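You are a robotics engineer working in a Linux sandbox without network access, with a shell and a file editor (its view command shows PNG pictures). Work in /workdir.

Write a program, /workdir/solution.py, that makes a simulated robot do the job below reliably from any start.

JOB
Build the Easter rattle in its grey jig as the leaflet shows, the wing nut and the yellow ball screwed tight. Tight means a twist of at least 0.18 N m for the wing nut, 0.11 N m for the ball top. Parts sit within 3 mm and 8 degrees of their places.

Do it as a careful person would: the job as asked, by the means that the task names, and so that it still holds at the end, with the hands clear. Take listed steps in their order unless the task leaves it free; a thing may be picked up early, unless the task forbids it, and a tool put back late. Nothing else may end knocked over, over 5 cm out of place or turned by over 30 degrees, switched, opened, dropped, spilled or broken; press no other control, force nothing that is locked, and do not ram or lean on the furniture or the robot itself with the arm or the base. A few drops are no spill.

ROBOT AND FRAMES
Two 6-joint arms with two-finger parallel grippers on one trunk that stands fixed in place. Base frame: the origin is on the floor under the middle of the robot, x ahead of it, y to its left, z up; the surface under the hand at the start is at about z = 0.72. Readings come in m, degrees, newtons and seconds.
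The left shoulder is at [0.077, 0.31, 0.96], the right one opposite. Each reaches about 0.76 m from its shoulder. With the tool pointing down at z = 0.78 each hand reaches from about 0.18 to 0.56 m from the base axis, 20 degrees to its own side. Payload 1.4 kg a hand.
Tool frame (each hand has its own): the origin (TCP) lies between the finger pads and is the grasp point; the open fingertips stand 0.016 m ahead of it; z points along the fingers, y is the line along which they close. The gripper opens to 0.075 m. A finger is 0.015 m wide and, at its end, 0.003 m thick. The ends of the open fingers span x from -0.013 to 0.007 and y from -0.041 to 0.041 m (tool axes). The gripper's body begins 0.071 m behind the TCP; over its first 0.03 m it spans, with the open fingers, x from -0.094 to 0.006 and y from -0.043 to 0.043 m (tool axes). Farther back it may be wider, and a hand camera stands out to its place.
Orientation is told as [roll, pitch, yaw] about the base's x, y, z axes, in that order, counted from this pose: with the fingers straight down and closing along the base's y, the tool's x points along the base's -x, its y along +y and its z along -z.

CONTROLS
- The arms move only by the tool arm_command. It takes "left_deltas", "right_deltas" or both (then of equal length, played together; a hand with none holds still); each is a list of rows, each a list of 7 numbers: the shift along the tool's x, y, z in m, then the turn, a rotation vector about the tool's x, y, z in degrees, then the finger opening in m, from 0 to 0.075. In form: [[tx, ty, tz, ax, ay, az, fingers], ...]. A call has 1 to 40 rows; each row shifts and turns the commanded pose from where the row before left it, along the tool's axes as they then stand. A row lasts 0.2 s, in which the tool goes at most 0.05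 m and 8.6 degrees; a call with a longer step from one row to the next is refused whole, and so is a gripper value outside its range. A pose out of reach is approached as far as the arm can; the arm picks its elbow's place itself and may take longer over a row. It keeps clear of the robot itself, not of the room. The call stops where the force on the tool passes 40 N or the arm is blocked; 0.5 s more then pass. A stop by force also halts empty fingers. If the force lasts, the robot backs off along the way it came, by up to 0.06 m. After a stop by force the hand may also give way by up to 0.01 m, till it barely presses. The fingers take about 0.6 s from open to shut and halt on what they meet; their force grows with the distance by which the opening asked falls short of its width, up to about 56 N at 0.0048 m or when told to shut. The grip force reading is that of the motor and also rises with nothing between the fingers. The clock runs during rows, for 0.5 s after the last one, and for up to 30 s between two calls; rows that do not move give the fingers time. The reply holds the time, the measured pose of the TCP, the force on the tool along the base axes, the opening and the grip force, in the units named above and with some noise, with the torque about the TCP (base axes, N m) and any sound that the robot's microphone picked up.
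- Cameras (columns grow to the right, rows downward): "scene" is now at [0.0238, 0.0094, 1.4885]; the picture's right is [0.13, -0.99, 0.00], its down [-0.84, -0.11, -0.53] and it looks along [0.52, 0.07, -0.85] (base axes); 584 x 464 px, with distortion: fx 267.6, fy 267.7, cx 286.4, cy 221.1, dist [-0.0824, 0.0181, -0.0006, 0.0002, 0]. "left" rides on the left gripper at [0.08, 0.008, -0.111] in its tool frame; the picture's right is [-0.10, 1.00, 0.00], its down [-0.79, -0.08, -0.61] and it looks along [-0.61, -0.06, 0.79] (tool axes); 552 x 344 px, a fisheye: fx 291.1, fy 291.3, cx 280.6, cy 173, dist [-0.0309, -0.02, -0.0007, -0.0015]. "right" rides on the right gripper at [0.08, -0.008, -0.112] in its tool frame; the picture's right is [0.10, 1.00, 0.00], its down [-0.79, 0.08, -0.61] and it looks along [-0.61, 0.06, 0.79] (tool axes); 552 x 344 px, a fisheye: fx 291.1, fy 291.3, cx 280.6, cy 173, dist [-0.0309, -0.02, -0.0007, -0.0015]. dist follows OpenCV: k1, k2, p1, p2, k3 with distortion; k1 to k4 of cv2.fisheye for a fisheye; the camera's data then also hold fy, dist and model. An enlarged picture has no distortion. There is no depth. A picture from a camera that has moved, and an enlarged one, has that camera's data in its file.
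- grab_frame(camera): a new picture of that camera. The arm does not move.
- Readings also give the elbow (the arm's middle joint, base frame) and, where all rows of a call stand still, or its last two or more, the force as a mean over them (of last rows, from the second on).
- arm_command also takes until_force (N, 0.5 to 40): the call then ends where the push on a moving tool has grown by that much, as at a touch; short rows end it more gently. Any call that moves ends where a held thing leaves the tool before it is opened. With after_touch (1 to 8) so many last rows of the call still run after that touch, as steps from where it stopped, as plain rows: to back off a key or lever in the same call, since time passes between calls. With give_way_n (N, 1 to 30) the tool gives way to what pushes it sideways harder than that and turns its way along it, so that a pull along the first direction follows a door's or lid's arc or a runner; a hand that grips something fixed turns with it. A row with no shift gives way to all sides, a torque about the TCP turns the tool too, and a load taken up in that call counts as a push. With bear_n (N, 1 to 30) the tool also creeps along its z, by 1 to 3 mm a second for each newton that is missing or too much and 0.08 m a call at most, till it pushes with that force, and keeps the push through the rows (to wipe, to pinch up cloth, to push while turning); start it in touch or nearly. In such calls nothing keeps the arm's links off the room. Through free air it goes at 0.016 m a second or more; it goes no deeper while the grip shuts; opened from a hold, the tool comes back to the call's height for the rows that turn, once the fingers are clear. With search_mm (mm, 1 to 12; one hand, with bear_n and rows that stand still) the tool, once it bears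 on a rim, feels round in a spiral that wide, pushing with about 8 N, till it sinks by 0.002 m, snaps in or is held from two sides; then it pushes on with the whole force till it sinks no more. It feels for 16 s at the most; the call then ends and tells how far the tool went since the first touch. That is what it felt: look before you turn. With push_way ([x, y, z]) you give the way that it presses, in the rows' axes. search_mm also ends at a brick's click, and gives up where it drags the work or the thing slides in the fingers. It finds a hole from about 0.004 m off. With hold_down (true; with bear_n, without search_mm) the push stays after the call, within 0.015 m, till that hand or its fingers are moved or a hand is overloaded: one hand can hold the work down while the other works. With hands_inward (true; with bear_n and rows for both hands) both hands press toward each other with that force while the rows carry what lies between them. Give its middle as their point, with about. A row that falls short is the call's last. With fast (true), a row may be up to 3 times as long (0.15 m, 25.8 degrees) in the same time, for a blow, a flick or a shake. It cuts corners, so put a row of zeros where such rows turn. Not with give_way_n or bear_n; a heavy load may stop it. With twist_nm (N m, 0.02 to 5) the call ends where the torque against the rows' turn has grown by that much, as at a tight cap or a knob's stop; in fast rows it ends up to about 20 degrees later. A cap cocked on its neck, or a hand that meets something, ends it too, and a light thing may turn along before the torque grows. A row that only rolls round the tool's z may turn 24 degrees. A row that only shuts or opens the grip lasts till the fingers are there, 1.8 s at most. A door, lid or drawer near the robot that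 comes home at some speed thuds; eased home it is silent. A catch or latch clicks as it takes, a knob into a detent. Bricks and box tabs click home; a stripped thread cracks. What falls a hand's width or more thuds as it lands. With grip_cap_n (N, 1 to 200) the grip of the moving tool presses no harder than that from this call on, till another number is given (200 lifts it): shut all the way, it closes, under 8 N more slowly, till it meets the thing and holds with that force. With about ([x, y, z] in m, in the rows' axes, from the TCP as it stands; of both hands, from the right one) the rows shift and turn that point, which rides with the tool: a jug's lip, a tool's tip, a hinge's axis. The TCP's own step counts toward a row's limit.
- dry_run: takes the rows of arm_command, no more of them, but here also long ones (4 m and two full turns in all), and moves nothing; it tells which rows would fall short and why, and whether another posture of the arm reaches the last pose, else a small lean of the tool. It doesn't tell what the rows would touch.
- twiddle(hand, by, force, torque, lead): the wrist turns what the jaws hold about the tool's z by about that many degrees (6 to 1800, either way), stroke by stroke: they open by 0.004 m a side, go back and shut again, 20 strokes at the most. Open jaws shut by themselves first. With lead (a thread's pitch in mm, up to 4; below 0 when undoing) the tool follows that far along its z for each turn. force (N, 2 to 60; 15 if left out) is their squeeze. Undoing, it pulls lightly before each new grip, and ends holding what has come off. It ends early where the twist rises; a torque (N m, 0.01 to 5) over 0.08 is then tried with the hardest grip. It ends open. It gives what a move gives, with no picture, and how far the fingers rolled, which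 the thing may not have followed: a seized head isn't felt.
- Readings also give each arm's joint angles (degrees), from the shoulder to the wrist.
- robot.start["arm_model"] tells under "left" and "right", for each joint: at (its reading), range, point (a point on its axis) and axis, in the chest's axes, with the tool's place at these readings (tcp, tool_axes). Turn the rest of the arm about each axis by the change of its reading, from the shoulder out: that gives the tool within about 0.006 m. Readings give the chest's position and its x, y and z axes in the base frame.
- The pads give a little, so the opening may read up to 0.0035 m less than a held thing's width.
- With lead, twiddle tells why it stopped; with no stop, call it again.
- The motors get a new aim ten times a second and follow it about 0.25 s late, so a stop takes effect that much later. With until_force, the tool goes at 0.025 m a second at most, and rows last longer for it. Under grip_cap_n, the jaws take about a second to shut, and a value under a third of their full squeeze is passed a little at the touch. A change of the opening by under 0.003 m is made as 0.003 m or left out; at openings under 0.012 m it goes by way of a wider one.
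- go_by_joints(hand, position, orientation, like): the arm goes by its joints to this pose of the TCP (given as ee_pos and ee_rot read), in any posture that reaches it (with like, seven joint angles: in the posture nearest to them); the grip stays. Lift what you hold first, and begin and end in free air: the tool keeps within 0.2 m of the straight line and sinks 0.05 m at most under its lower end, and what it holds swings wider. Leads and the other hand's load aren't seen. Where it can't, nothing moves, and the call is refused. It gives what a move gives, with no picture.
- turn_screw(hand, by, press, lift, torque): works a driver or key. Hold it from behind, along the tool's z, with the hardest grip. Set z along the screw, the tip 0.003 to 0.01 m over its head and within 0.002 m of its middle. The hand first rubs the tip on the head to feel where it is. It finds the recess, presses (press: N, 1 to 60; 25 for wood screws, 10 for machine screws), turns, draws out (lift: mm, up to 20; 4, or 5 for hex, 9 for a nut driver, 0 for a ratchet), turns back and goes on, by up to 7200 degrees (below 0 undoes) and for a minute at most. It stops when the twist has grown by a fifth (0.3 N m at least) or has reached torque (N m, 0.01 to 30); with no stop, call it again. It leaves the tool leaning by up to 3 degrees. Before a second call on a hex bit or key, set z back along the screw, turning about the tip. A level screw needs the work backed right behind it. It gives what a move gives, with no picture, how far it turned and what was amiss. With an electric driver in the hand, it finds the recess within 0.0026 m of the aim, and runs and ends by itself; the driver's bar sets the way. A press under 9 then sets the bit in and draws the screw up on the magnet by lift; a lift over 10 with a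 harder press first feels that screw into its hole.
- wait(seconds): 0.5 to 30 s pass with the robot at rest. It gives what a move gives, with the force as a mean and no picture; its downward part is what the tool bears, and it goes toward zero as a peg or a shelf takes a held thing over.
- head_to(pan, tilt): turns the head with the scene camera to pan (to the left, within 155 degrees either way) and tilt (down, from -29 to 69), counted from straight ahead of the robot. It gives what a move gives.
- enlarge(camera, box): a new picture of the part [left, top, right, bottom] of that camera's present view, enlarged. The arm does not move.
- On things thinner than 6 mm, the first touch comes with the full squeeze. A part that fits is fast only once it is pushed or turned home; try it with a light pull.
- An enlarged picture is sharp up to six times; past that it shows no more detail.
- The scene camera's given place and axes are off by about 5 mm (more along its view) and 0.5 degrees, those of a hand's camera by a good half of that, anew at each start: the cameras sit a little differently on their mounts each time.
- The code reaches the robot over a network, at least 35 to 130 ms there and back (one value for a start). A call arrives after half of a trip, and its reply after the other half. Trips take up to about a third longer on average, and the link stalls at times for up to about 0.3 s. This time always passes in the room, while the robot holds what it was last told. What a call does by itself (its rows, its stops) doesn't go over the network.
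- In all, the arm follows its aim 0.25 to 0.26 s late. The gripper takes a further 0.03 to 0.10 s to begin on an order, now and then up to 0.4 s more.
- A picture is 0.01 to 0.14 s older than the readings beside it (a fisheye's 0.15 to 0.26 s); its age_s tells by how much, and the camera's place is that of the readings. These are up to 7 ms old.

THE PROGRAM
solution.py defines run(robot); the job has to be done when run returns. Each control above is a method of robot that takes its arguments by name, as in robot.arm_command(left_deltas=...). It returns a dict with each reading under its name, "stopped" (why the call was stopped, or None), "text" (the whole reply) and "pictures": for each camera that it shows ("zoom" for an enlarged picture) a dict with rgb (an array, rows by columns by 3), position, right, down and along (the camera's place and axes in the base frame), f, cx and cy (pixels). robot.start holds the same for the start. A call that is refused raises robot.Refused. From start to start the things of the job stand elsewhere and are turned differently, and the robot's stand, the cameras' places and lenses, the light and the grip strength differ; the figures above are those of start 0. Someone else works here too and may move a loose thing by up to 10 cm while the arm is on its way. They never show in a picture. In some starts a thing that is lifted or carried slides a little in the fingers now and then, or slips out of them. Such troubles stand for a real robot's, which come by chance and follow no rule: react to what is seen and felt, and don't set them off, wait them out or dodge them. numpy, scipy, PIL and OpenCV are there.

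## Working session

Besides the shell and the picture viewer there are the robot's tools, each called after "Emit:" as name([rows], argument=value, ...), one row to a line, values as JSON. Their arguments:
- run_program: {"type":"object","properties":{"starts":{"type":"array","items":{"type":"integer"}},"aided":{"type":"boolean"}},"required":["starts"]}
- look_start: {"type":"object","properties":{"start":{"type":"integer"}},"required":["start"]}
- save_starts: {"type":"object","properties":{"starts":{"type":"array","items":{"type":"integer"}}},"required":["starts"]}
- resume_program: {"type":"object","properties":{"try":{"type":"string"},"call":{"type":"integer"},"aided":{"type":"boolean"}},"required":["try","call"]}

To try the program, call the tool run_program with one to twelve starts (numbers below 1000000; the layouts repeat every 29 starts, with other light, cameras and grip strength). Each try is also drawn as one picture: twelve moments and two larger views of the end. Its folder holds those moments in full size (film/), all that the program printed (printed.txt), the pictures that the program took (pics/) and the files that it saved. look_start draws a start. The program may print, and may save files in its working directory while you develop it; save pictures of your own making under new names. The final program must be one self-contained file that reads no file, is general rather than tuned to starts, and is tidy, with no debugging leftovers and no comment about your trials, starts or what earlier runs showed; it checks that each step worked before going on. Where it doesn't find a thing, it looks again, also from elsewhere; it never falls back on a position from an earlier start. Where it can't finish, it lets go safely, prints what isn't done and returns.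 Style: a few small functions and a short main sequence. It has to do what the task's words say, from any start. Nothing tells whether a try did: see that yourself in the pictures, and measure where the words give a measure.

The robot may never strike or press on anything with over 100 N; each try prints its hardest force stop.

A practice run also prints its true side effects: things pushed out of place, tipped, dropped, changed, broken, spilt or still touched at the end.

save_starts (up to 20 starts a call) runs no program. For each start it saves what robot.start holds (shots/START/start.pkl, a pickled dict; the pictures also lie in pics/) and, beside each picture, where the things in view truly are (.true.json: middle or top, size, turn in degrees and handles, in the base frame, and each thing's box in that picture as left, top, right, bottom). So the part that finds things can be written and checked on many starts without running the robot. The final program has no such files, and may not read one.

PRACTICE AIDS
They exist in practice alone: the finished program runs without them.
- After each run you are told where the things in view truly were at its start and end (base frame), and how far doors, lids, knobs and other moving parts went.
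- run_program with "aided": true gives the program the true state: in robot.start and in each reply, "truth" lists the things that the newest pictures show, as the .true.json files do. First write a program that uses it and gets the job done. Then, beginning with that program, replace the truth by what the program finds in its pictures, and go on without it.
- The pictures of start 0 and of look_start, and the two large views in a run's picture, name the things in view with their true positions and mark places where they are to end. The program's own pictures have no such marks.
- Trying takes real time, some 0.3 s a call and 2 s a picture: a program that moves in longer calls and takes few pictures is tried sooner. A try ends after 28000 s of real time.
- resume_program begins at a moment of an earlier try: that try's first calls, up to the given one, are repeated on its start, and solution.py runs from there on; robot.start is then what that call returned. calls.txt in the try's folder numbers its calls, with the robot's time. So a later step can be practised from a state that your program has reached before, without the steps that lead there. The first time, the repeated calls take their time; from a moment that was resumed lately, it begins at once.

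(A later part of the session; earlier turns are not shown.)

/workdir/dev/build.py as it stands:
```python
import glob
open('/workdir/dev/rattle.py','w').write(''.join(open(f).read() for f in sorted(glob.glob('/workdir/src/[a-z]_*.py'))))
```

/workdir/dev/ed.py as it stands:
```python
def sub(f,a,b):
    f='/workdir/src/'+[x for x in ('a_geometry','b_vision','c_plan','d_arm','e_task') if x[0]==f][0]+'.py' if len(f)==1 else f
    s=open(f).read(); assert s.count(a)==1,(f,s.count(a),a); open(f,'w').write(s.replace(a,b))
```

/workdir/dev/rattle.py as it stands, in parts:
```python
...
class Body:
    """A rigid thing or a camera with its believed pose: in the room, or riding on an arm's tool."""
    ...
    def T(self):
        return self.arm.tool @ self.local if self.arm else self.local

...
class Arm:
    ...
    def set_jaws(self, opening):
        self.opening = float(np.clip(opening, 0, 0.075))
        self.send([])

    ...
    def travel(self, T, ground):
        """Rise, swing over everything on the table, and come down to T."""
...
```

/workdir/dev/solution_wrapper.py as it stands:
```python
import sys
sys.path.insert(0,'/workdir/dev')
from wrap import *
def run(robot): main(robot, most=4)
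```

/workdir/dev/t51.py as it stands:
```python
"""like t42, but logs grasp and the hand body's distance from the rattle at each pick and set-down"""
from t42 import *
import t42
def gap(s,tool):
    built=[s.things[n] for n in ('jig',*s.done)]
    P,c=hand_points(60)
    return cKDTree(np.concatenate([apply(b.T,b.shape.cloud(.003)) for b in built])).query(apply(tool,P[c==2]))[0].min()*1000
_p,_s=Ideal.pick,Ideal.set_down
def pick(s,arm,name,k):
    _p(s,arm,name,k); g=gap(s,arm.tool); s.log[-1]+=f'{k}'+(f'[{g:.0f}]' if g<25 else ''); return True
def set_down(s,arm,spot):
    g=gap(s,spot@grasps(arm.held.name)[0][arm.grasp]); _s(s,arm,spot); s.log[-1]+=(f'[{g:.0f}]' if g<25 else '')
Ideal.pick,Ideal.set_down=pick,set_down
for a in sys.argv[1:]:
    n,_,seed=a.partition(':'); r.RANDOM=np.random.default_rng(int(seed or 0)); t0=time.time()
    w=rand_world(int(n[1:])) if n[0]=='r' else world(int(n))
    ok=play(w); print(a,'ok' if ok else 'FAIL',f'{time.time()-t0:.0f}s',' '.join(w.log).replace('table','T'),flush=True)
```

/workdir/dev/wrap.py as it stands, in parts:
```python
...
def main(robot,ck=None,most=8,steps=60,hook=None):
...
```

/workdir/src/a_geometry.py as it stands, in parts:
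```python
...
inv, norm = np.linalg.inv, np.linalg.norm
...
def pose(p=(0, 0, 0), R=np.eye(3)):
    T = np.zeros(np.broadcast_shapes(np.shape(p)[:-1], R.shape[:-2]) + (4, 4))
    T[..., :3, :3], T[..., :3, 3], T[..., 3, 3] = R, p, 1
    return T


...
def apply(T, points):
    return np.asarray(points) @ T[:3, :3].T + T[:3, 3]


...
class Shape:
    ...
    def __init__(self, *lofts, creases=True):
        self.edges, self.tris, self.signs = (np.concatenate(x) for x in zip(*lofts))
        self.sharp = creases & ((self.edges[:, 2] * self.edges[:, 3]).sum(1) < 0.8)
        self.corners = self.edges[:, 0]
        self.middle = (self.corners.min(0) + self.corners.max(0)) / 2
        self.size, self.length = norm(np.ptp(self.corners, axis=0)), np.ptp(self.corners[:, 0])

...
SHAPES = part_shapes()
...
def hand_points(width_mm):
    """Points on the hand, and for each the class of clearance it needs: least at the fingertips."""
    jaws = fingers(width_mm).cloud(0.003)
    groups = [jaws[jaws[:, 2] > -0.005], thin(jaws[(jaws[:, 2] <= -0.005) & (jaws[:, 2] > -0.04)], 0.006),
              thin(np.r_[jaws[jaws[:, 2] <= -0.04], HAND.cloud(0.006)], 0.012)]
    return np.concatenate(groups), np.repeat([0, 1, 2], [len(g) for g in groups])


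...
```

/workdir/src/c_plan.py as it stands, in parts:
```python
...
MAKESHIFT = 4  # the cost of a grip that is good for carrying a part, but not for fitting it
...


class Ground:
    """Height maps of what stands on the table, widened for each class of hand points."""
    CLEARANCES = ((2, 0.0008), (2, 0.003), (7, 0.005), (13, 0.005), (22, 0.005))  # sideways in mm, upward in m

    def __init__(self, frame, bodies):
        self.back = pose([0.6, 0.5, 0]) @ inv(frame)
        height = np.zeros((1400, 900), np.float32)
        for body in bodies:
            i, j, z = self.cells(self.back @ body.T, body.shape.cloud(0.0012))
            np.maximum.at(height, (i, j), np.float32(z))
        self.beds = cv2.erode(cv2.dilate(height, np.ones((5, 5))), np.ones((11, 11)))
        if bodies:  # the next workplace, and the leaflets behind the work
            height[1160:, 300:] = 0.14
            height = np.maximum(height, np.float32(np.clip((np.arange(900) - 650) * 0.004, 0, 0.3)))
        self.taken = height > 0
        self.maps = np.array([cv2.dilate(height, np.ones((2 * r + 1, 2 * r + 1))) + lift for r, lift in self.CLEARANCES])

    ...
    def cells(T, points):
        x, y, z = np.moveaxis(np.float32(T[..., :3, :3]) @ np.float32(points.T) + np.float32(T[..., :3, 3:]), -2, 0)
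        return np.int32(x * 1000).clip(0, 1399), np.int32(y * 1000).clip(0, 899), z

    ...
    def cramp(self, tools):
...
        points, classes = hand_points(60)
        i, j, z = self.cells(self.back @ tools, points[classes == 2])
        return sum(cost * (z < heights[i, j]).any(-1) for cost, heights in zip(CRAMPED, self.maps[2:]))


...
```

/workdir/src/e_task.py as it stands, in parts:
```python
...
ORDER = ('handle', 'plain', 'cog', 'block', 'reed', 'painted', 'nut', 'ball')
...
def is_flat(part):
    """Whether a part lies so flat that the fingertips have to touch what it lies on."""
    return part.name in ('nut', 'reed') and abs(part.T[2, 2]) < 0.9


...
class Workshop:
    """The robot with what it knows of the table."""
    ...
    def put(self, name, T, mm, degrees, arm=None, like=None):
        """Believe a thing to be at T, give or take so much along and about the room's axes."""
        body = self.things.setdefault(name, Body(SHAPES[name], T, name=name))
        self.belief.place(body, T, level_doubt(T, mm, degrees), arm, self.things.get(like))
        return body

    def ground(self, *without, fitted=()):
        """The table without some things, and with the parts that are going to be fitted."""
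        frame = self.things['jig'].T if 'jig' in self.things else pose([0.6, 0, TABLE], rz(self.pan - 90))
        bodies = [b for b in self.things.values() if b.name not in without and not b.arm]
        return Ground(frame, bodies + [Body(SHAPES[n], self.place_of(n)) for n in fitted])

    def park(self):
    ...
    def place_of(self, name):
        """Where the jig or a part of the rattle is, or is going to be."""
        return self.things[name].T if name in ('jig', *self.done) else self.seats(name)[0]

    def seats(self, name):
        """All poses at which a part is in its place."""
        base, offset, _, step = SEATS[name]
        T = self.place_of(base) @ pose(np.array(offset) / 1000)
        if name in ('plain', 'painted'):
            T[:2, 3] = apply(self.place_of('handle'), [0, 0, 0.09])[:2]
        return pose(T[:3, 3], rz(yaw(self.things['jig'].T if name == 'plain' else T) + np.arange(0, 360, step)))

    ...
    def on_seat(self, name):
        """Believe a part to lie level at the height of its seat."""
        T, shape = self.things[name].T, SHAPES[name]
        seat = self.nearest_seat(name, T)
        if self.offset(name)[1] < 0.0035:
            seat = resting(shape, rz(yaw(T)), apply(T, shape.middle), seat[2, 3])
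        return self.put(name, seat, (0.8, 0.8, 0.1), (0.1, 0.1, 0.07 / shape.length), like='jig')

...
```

```bash
cd /workdir/dev; export PYTHONPATH=.:$PYTHONPATH OMP_NUM_THREADS=1 OPENBLAS_NUM_THREADS=1
grep -n "^def apply" -A4 ../src/a_geometry.py; grep -n "^def thin" -A5 ../src/a_geometry.py
python - <<'E'
from ed import sub
sub('c',"CRAMPED = (3.5, 1, 0.4)  # the costs of lacking each of the wide clearances round the hand's body\n","")
sub('c',", (13, 0.005), (22, 0.005))",")")
sub('c','''    def __init__(self, frame, bodies):
        self.back = pose([0.6, 0.5, 0]) @ inv(frame)
        height = np.zeros((1400, 900), np.float32)
        for body in bodies:
''','''    def __init__(self, frame, bodies, stack=()):
        self.back = pose([0.6, 0.5, 0]) @ inv(frame)
        self.stack = [corner for part in stack for corner in apply(self.back @ part.T, part.shape.corners)]
        height = np.zeros((1400, 900), np.float32)
        for body in (*bodies, *stack):
''')
sub('c','''        """The cost of tool poses at which the body of the open hand comes near to something."""
        points, classes = hand_points(60)
        i, j, z = self.cells(self.back @ tools, points[classes == 2])
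        return sum(cost * (z < heights[i, j]).any(-1) for cost, heights in zip(CRAMPED, self.maps[2:]))
''','''        """The cost of tool poses at which the body of the open hand comes near to the parts stacked on the jig."""
        if not self.stack:
            return 0
        points, classes = hand_points(60)
        body = apply(self.back @ tools, points[classes == 2])
        gaps = norm(body - body.clip(np.min(self.stack, 0), np.max(self.stack, 0)), axis=-1)
        return 4 * np.exp(-gaps.min(-1) / 0.007)
''')
sub('e','''        """The table without some things, and with the parts that are going to be fitted."""''','''        """The table without some things, and with the rattle as it is or as it will be with some parts fitted."""''')
sub('e','''        bodies = [b for b in self.things.values() if b.name not in without and not b.arm]
        return Ground(frame, bodies + [Body(SHAPES[n], self.place_of(n)) for n in fitted])
''','''        bodies = [b for b in self.things.values() if b.name not in (*without, *self.done) and not b.arm]
        return Ground(frame, bodies, [Body(SHAPES[n], self.place_of(n)) for n in fitted or self.done])
''')
E
python build.py; time python t51.py $(seq 0 28) > /tmp/new2.txt; cat /tmp/new2.txt; for f in old new new2; do grep -o '>T' /tmp/$f.txt | wc -l; done
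```

```text
58:def apply(T, points):
59-    return np.asarray(points) @ T[:3, :3].T + T[:3, 3]
60-
61-
62-def lowest(T, shape):
186:def thin(points, gap):
187-    """One point of each cell of a grid; the outermost is kept."""
188-    points = points[np.argsort(-norm(points - points.mean(0), axis=1))]
189-    return points[np.unique(np.floor(points / gap) @ [1, 1e4, 1e8], return_index=True)[1]]
190-
191-
82
87
0Traceback (most recent call last):
  File "/workdir/dev/t51.py", line 17, in <module>
    ok=play(w); print(a,'ok' if ok else 'FAIL',f'{time.time()-t0:.0f}s',' '.join(w.log).replace('table','T'),flush=True)
  File "/workdir/dev/t42.py", line 72, in play
    try: w.step()
         ~~~~~~^^
  File "/workdir/dev/rattle.py", line 1770, in step
    for part in itertools.chain(self.hemmed_in(), [name], self.in_the_way(name)):
                ~~~~~~~~~~~~~~~^^^^^^^^^^^^^^^^^^^^^^^^^^^^^^^^^^^^^^^^^^^^^^^^^
  File "/workdir/dev/rattle.py", line 1476, in hemmed_in
    now, then = (np.concatenate(list(self.fetching(name, ground).values()))
    ^^^^^^^^^
  File "/workdir/dev/rattle.py", line 1476, in <genexpr>
    now, then = (np.concatenate(list(self.fetching(name, ground).values()))
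                                     ~~~~~~~~~~~~~^^^^^^^^^^^^^^
  File "/workdir/dev/rattle.py", line 1469, in fetching
    cost[np.isfinite(cost)] += ground.cramp(T @ tools[np.isfinite(cost)])
                               ~~~~~~~~~~~~^^^^^^^^^^^^^^^^^^^^^^^^^^^^^^
  File "/workdir/dev/rattle.py", line 719, in cramp
    body = apply(self.back @ tools, points[classes == 2])
  File "/workdir/dev/rattle.py", line 59, in apply
    return np.asarray(points) @ T[:3, :3].T + T[:3, 3]
           ~~~~~~~~~~~~~~~~~~~~~~~~~~~~~~~~~^~~~~~~~~~
ValueError: operands could not be broadcast together with shapes (4,598,3) (3,4) 

real	0m3.038s
user	0m2.691s
sys	0m0.239s
```

```bash
cd /workdir/dev; export PYTHONPATH=.:$PYTHONPATH OMP_NUM_THREADS=1 OPENBLAS_NUM_THREADS=1
python - <<'E'
from ed import sub
sub('c','''        points, classes = hand_points(60)
        body = apply(self.back @ tools, points[classes == 2])
''','''        (points, classes), T = hand_points(60), self.back @ tools
        body = points[classes == 2] @ T[:, :3, :3].swapaxes(1, 2) + T[:, None, :3, 3]
''')
E
python build.py; time python t51.py $(seq 0 28) > /tmp/new2.txt; cat /tmp/new2.txt; for f in old new new2; do grep -o '>T' /tmp/$f.txt | wc -l; done
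```

```text
0 ok 24s nut:l741>T handle:r345 plain:l1261>T plain:l1295 cog:l255[21] block:l29 reed:r950>T reed:l730 painted:l298 nut:r23>T nut:r31 ball:l1695
1 ok 8s handle:l342 plain:l1543 cog:l465 block:l318 reed:l142 painted:l1285 nut:l23>T nut:l31 ball:l604
2 ok 9s handle:l402 plain:l1128 cog:l544 block:r402 reed:r872 painted:l1234 nut:l95>T nut:l29 ball:r3197[3]
3 ok 12s handle:l344 plain:l1127 cog:l112 block:r980 reed:r951>T reed:l727 painted:l1478>T painted:l1471 nut:l97>T nut:l29 ball:l1264
4 ok 12s handle:r345 plain:l1129 cog:l30 block:l894[23]>T block:r402 reed:r956 painted:l1383>T painted:l1422 nut:l97>T nut:l30 ball:l1473
5 ok 13s handle:l343 plain:l2822>T plain:l1296 cog:l550[15] block:l976 reed:r951>T reed:l731 painted:l1004 nut:l23>T nut:l31 ball:l1329
6 ok 15s nut:l927[11]>T handle:r345 plain:l1863 cog:l320 block:l400>T block:r402 reed:r871 painted:l1236 nut:r97>T nut:r31 ball:l111
7 ok 8s handle:l606 plain:l1129 cog:l543 block:l29 reed:r1194 painted:l298 nut:l23>T nut:l30 ball:r748[6]
8 ok 11s ball:l403[13]>T handle:l342 plain:l1127 cog:l320 block:l978 reed:l369 painted:l1851 nut:l97>T nut:l30 ball:l1616
9 ok 12s nut:l98[9]>T handle:r343 plain:l1217>T plain:l1294 cog:l320 block:r323>T block:r402 reed:r872 painted:l1234 nut:l29 ball:l1040
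10 ok 10s handle:r343 plain:l1834>T plain:r1349 cog:l112 block:r976 reed:r213 painted:l1234 nut:l97[4]>T[23] nut:l29 ball:l1328[15]
11 ok 13s nut:l9[6]>T handle:l402 plain:l1347[11]>T plain:l1539[25] cog:l256 block:l978 reed:l370 painted:l1282 nut:l23>T nut:l30 ball:l832
12 ok 11s handle:l669 plain:l3009[6]>T plain:l1295 cog:l174 block:l321>T block:r402 reed:r608 painted:l1382>T painted:l1422 nut:l23>T nut:l30 ball:r548
13 ok 11s nut:r815[10]>T handle:r670 plain:r514>T[22] plain:r1261 cog:r401[24] block:r402 reed:r875 painted:r3007[23] nut:r23>T nut:r31 ball:r463
14 ok 11s handle:l401 plain:l1218[16]>T plain:l1296 cog:l465 block:r691 reed:r869 painted:l714 nut:l10[6]>T nut:l23>T nut:l31 ball:r1467
15 ok 12s handle:l402 plain:l1044[15] cog:l112 block:r321>T block:r402 reed:r608 painted:l1383>T painted:l1422 nut:l97>T nut:l30 ball:l609
16 ok 15s handle:r347 plain:l1349>T[19] plain:l567 cog:l463 block:r691>T block:r979 reed:r951>T reed:l255 painted:l947 nut:l97>T nut:l28 ball:l1471
17 ok 9s handle:r345 plain:l872 cog:l116[18] block:r402 reed:r608 painted:l298 nut:l23>T nut:r31 ball:r692
18 ok 12s block:r468[10]>T handle:r343 plain:l1540 cog:l544 block:r401 reed:r872 painted:l1515 nut:l23>T nut:l29 ball:l256
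19 ok 15s nut:r2175[5]>T handle:r343 plain:l1216>T plain:r1350 cog:l464 block:l400>T block:r402 reed:r872 painted:l1331>T painted:r1483 nut:r31 ball:l400
20 ok 10s block:l317[12]>T handle:l605 plain:l2074 cog:l256 block:l977 reed:l1119 painted:l1851 nut:l97>T nut:l31 ball:r1121>T ball:l1185
21 ok 9s handle:r345 plain:l607 cog:l465 block:l399>T block:r402 reed:r608 painted:l298 nut:l97>T nut:l30 ball:r260[24]
22 ok 12s nut:l578[14]>T handle:l400 plain:l319 cog:l257 block:r405 reed:r951>T reed:r817 painted:l1480>T painted:r2691 nut:r97>T nut:r31[21] ball:r404
23 ok 12s nut:l11[12]>T handle:l402 plain:l2075 cog:l259 block:r320>T block:r402 reed:r608 painted:l1236 nut:r97>T nut:r31 ball:l831
24 ok 10s handle:r348 plain:l1130 cog:l609[14] block:l317 reed:r869 painted:l714 nut:r23>T nut:r31 ball:l1407[8]
25 ok 10s handle:l671 plain:l840>T plain:l1539 cog:l256 block:r1036>T block:l978 reed:l871 painted:l1382>T painted:l1704 nut:l23>T nut:l30 ball:l404[18]
26 ok 9s handle:l346 plain:l1005 cog:l465 block:l103[20] reed:r679>T reed:l731 painted:l1004 nut:l23>T nut:l31 ball:l604[21]
27 ok 18s block:l1500[12]>T handle:l400 plain:l1349>T plain:l277 cog:l545 block:r329 reed:r951>T reed:r817 painted:l1383>T painted:r2691 nut:l152[14]>T nut:r97>T nut:r31 ball:l545
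28 ok 15s block:l896>T handle:l345 plain:l1376 cog:l543 block:l318 reed:r951>T reed:l731 painted:l1285 nut:l154[7]>T nut:l23>T nut:l31 ball:l321
82
87
82
real	5m47.268s
user	5m22.810s
sys	0m15.023s
```

```bash
cd /workdir/dev; export PYTHONPATH=.:$PYTHONPATH OMP_NUM_THREADS=1 OPENBLAS_NUM_THREADS=1
python - <<'E'
from ed import sub
sub('e','''        """Later parts that the growing rattle would put out of reach."""''','''        """Later parts that the growing rattle would make hard to reach. One that lies flat has to be moved anyway."""''')
sub('e',"if then.min() > MAKESHIFT and np.exp","if (then.min() > MAKESHIFT or is_flat(self.things[name])) and np.exp")
sub('c',"4 * np.exp(-gaps.min(-1) / 0.007)","5 * np.exp(-gaps.min(-1) / 0.007)")
E
python build.py; time python t51.py $(seq 0 28) > /tmp/new2.txt; cat /tmp/new2.txt | sed -E 's/ [a-z]+:[lr][0-9]+( |$)/ \1/g; s/ [a-z]+:[lr][0-9]+( |$)/ \1/g; s/  +/ . /g'; for f in old new new2; do grep -o '>T' /tmp/$f.txt | wc -l; done
```

```text
0 ok 25s nut:l741>T . plain:l1261>T . cog:l255[21] . reed:r950>T . nut:r23>T . 
1 ok 9s . nut:l23>T . 
2 ok 8s . nut:l95>T . ball:r1610[8]
3 ok 12s . reed:r951>T . painted:l1478>T . nut:l97>T . 
4 ok 13s . block:l894[23]>T . painted:l1383>T . nut:l97>T . 
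5 ok 12s . plain:l2822>T . cog:l550[15] . reed:r951>T . nut:l23>T . 
6 ok 15s nut:l927[11]>T . block:l400>T . nut:r97>T . 
7 ok 8s . nut:l23>T . ball:r748[6]
8 ok 10s ball:l403[13]>T . nut:l97>T . 
9 ok 13s nut:l98[9]>T . plain:l1217>T . block:r323>T . 
10 ok 12s nut:l97[4]>T . plain:l1834>T . ball:l1328[15]
11 ok 14s nut:l9[6]>T . plain:l1347[11]>T plain:l1539[25] . nut:l23>T . 
12 ok 11s plain:l3009[6]>T . block:l321>T . painted:l1382>T . nut:l23>T . 
13 ok 11s nut:r815[10]>T . plain:r514>T[22] . cog:r401[24] . painted:r3007[23] nut:r23>T . 
14 ok 9s nut:l22[4]>T . plain:l1218[16]>T . 
15 ok 12s . plain:l1044[15] . block:r321>T . painted:l1383>T . nut:l97>T . 
16 ok 15s . plain:l1349>T . block:r691>T . reed:r951>T . nut:l97>T . 
17 ok 8s . cog:l116[18] . nut:l23>T . 
18 ok 12s block:r468[10]>T . nut:l23>T . 
19 ok 14s nut:r2175[5]>T . plain:l1216>T . block:l400>T . painted:l1331>T . 
20 ok 11s block:l317[12]>T nut:l97>T . ball:r1121>T 
21 ok 9s . block:l399>T . nut:l97>T . ball:r260[24]
22 ok 12s nut:l578[14]>T . reed:r951>T . painted:l1480>T . nut:r97>T nut:r31[21] 
23 ok 12s nut:l11[12]>T . block:r320>T . nut:r97>T . 
24 ok 10s . cog:l608[14] . nut:r23>T . ball:l1407[8]
25 ok 11s nut:l97>T . plain:l841>T . block:r1036>T . painted:l1383>T . ball:l404[18]
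26 ok 9s . block:l103[20] reed:r679>T . nut:l23>T . ball:l604[21]
27 ok 19s block:l1500[12]>T nut:l157[11]>T . plain:l1349>T . reed:r951>T . painted:l1383>T . nut:l22>T nut:r30[23] 
28 ok 15s block:l896>T nut:l163[10]>T . reed:r952>T . 
82
87
80
real	5m52.838s
user	5m21.970s
sys	0m15.072s
```

```bash
cd /workdir/dev; export PYTHONPATH=.:$PYTHONPATH OMP_NUM_THREADS=1 OPENBLAS_NUM_THREADS=1
python - <<'E'
from ed import sub
sub('e','''            arm.opening = 0.075
            arm.travel(tool, self.ground())
''','''            arm.travel(tool, self.ground())
            arm.set_jaws(0.075)
''')
E
python build.py; cd ..; ls -d runs/05[01]*; ls runs/051_start503/ck | tr '\n' ' '; grep -E "CHECKPOINT.*step|== pick" runs/051_start503/log.txt | head -50
```

```text
runs/051_start503
1007.pkl 1035.pkl 1055.pkl 1082.pkl 1102.pkl 1189.pkl 119.pkl 1208.pkl 1249.pkl 1259.pkl 1269.pkl 1279.pkl 1289.pkl 1300.pkl 1310.pkl 1333.pkl 134.pkl 1356.pkl 1380.pkl 1403.pkl 1427.pkl 145.pkl 1451.pkl 1499.pkl 161.pkl 173.pkl 188.pkl 199.pkl 212.pkl 228.pkl 29.pkl 305.pkl 324.pkl 399.pkl 415.pkl 501.pkl 519.pkl 576.pkl 592.pkl 635.pkl 653.pkl 668.pkl 686.pkl 713.pkl 724.pkl 735.pkl 747.pkl 759.pkl 770.pkl 780.pkl 790.pkl 801.pkl 810.pkl 821.pkl 830.pkl 841.pkl 852.pkl 863.pkl 874.pkl 887.pkl 908.pkl 936.pkl 958.pkl 987.pkl [16 14s] == pick right handle 343
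[119 125s] CHECKPOINT 119 step
[119 125s] CHECKPOINT 119 step
[119 125s] == pick left plain 2934
[145 172s] CHECKPOINT 145 step
[145 172s] == pick right plain 1346
[173 222s] CHECKPOINT 173 step
[173 222s] == pick right plain 1345
[199 255s] CHECKPOINT 199 step
[199 255s] == pick right plain 1341
[212 287s] CHECKPOINT 212 step
[212 287s] == pick right plain 1101
[305 388s] CHECKPOINT 305 step
[305 388s] CHECKPOINT 305 step
[305 388s] == pick left cog 32
[399 470s] CHECKPOINT 399 step
[399 470s] CHECKPOINT 399 step
[399 470s] == pick right block 976
[501 555s] CHECKPOINT 501 step
[501 555s] CHECKPOINT 501 step
[501 555s] == pick right reed 213
[576 620s] CHECKPOINT 576 step
[576 620s] CHECKPOINT 576 step
[576 620s] == pick left painted 1234
[635 684s] CHECKPOINT 635 step
[635 684s] CHECKPOINT 635 step
[635 684s] == pick left nut 239
[668 728s] CHECKPOINT 668 step
[668 728s] == pick right nut 33
[713 785s] CHECKPOINT 713 step
[1189 1337s] CHECKPOINT 1189 step
[1189 1337s] == pick left ball 1120
[1249 1404s] CHECKPOINT 1249 step
[1499 1683s] CHECKPOINT 1499 step
```

```bash
cd /workdir; cat > solution.py <<'E'
import sys
sys.path.insert(0,'/workdir/dev')
from wrap import *
def hook(w,x):
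    w.brought=set(ORDER[:6]); w.tried['painted'].append(1234)
    w.put('painted',w.seats('painted')[0],1,1); w.on_seat('painted'); w.done.append('painted')
    Workshop.screw=lambda s,n: 1/0
def run(robot): main(robot, ('051_start503',576), most=3, steps=8, hook=hook)
E
cd dev; export PYTHONPATH=.:$PYTHONPATH OMP_NUM_THREADS=1 OPENBLAS_NUM_THREADS=1; (nice python t42.py r{1..30} > /tmp/rand.txt 2>&1 &) ; sleep 1
```

```text
(no output)
```

Emit:
resume_program(try="051_start503", call=576)

```text
start 503: the program ran to its end; ended at 864 s after 183 calls; force stops 0; side effects: none; picture: runs/055_start503/film.png
truly, at the start (base frame, m): rattle handle middle [0.547, -0.271, 0.789], turned -115.0 degrees; plain cheek middle [0.562, 0.418, 0.755], turned -106.0 degrees; cog wheel middle [0.418, 0.163, 0.732], turned -64.0 degrees; slotted end block middle [0.384, -0.093, 0.733], turned -10.0 degrees; wooden reed middle [0.515, -0.361, 0.753], turned -115.0 degrees; painted cheek middle [0.433, 0.351, 0.738], turned -81.0 degrees; wing nut middle [0.603, 0.117, 0.727], turned -127.0 degrees; ball top middle [0.421, -0.01, 0.734], turned -132.0 degrees; rattle parts block middle [0.503, -0.316, 0.735], turned -115.0 degrees; cheek rest middle [0.478, 0.358, 0.727], turned -81.0 degrees; cart wheel middle [0.56, -0.52, 0.769], turned -90.0 degrees
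truly, at the end (base frame, m): rattle handle middle [0.515, 0.07, 0.791], turned -90.0 degrees; plain cheek middle [0.515, -0.008, 0.827], turned -90.0 degrees; cog wheel middle [0.515, 0.07, 0.821], turned -90.0 degrees; slotted end block middle [0.515, -0.078, 0.821], turned -91.0 degrees; wooden reed middle [0.516, -0.011, 0.82], turned -91.0 degrees; painted cheek middle [0.515, -0.008, 0.837], turned -90.0 degrees; wing nut middle [0.515, -0.094, 0.856], turned 106.0 degrees; ball top middle [0.421, -0.01, 0.734], turned -132.0 degrees; rattle parts block middle [0.503, -0.316, 0.735], turned -115.0 degrees; candelabrum leaflet middle [0.781, -0.19, 0.853], turned 90.0 degrees; cheek rest middle [0.478, 0.358, 0.727], turned -81.0 degrees; rattle leaflet middle [0.78, 0.256, 0.853], turned -86.0 degrees; cart wheel middle [0.56, -0.52, 0.769], turned -90.0 degrees
Trouble: the painted cheek has left its place
le.py", line 1806, in run
    shop.step()
    ~~~~~~~~~^^
  File "/workdir/dev/rattle.py", line 1767, in step
    self.screw(name)
    ~~~~~~~~~~^^^^^^
  File "solution.py", line 7, in <lambda>
    Workshop.screw=lambda s,n: 1/0
                               ~^~
ZeroDivisionError: division by zero

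real 265s cpu 37s
```

```bash
cd /workdir; grep -E "==|painted!|look head|search" runs/055_start503/log.txt | cut -c1-260; grep -A9 "== thread_on" runs/055_start503/log.txt | grep lookH | cut -c1-200; cat /tmp/rand.txt | cut -c1-200
```

```text
[576 0s] == plan nut True
[576 0s] == pick left nut 239
[596 658s] == set_down left
[607 674s] == plan nut True
[607 674s] == pick right nut 30
[624 708s] == thread_on right 
[628 716s]   lookH f1443 jig 0.77 0.0/0.0; painted! 0.15 2.8/0.1
[628 716s] == TROUBLE the painted cheek has left its place
[628 716s] == recover
[628 716s] == plan nut False
[628 716s] == set_down right
[639 732s] == survey
[650 739s]   look head jig 0.75 0.1/0.1; handle 0.60 1.1/2.2; plain 0.79 0.4/0.2; cog 0.41 0.0/0.1; block 0.86 0.1/0.0; painted! 0.13 2.9/0.1; ball 0.97 0.0/0.1; rack 0.93 0.4/0.2; rest 0.61 1.5/0.3; nut 0.69 1.6/1.5 missing {'painted'}
[650 739s] == survey
[658 739s] search painted 55.6 [-0.  0.  1.]
[658 739s]   look head jig 0.75 0.1/0.1; handle 0.57 0.1/1.3; plain 0.76 0.0/0.1; cog 0.63 0.2/0.1; block 0.76 0.4/0.2; reed 0.85 0.5/0.3; painted! 0.16 2.5/2.4; ball 0.97 0.0/0.1; rack 0.92 0.1/0.0; rest 0.62 0.3/0.2; nut 0.69 0.0/0.1; painted 0.83 0.1/0.1 mi
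[658 739s] == scout handle
[658 739s] == scout plain
[658 739s] == scout cog
[658 739s] == scout block
[658 739s] == scout reed
[658 739s] == scout painted
[658 739s] == scout nut
[658 739s] == scout ball
[658 739s] == plan painted True
[658 739s] == pick left painted 1234
[671 769s] == thread_on left 
[710 801s] == plan nut True
[710 801s] == pick right nut 33
[726 830s] == thread_on right 
[628 716s]   lookH f1443 jig 0.77 0.0/0.0; painted! 0.15 2.8/0.1
[679 780s]   lookH f1381 jig 0.76 0.1/0.1; plain 0.77 0.4/0.0; block 0.74 0.6/0.1; cog 0.46 0.0/0.0; handle 0.55 0.1/1.3; painted 0.79 0.2/0.5
[730 837s]   lookH f1427 jig 0.74 0.0/0.0; painted 0.82 0.3/0.4
[735 840s]   lookH f1360 jig 0.75 0.0/0.0; block 0.81 0.1/0.1; painted 0.86 0.1/0.0; plain 0.87 0.3/0.0; nut 0.49 0.2/0.0
r1 ok 16s nut:l>table ball:r>table
r2 ok 13s nut:l>table plain:l>table block:l>table painted:l>table
r3 ok 13s nut:l>table cog:r>table block:l>table nut:l>table
r4 ok 10s plain:l>table nut:l>table nut:r>table
r5 ok 9s nut:r>table
r6 ok 14s cog:l>table block:l>table reed:r>table nut:r>table
r7 ok 14s block:r>table plain:l>table reed:r>table painted:l>table nut:l>table
r8 ok 8s nut:r>table
r9 ok 13s plain:l>table block:r>table reed:r>table nut:l>table
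r10 ok 13s cog:l>table block:r>table nut:l>table
r11 ok 14s plain:l>table block:l>table nut:l>table
r12 ok 18s cog:r>table block:l>table reed:r>table painted:l>table nut:l>table nut:l>table
r13 FAIL 28s nut:r>table TROUBLE TROUBLE no grasp reaches the plain at [-0.22   0.036] jig [ 0.591 -0.208]
r14 ok 11s plain:l>table block:l>table nut:r>table
r15 ok 18s cog:l>table plain:l>table block:r>table reed:r>table painted:l>table nut:r>table nut:r>table
r16 ok 11s cog:r>table nut:l>table
r17 ok 14s block:l>table plain:l>table nut:r>table
r18 ok 15s nut:r>table plain:l>table cog:r>table block:r>table nut:r>table
r19 ok 18s block:l>table plain:l>table reed:r>table painted:l>table nut:l>table nut:l>table
r20 FAIL 27s TROUBLE TROUBLE no grasp reaches the plain at [-0.174 -0.016] jig [ 0.591 -0.208]
r21 ok 26s cog:r>table plain:l>HAND>SOURCE(slack -21) plain:l>HAND>SOURCE(slack -11) plain:l>HAND>table block:r>table reed:r>table painted:l>table nut:r>table nut:r>table
r22 ok 12s block:r>table nut:r>table
r23 ok 13s block:l>table painted:l>table nut:l>table
r24 ok 9s cog:l>table nut:l>table painted:l>table
r25 ok 17s ball:l>table plain:l>table block:l>table painted:l>table nut:l>table nut:l>table
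r26 ok 10s nut:l>table plain:l>table painted:l>table
r27 ok 9s reed:r>table nut:r>table
r28 ok 10s nut:l>table block:l>table
r29 ok 16s cog:r>table nut:l>table plain:l>table reed:r>table painted:l>table nut:r>table
r30 ok 11s nut:l>table block:l>table
```

```bash
cd /workdir/dev; mkdir -p /tmp/old && cp final_v053.py /tmp/old/rattle.py && cp t42.py jigs.json /tmp/old/ && cd /tmp/old && OMP_NUM_THREADS=1 python t42.py r13 r20 r21 | cut -c1-200; cd /workdir; cp -r src src_v056; cp dev/solution_wrapper.py solution.py; rm -rf runs/054_*/pics runs/055_*/pics; du -sh /workdir; python -c "
print([n%29 for n in (1431,1461,1493,1526,1557,1591,1622,1652,1665,1684,1718,1759)])"
```

```text
r13 FAIL 29s TROUBLE TROUBLE no grasp reaches the plain at [-0.22   0.036] jig [ 0.591 -0.208]
r20 FAIL 23s TROUBLE TROUBLE no grasp reaches the plain at [-0.174 -0.016] jig [ 0.591 -0.208]
r21 ok 13s plain:l>HAND>table cog:r>table block:r>table reed:r>table painted:l>table nut:r>table nut:r>table
773M	/workdir
[10, 11, 14, 18, 20, 25, 27, 28, 12, 2, 7, 19]
```

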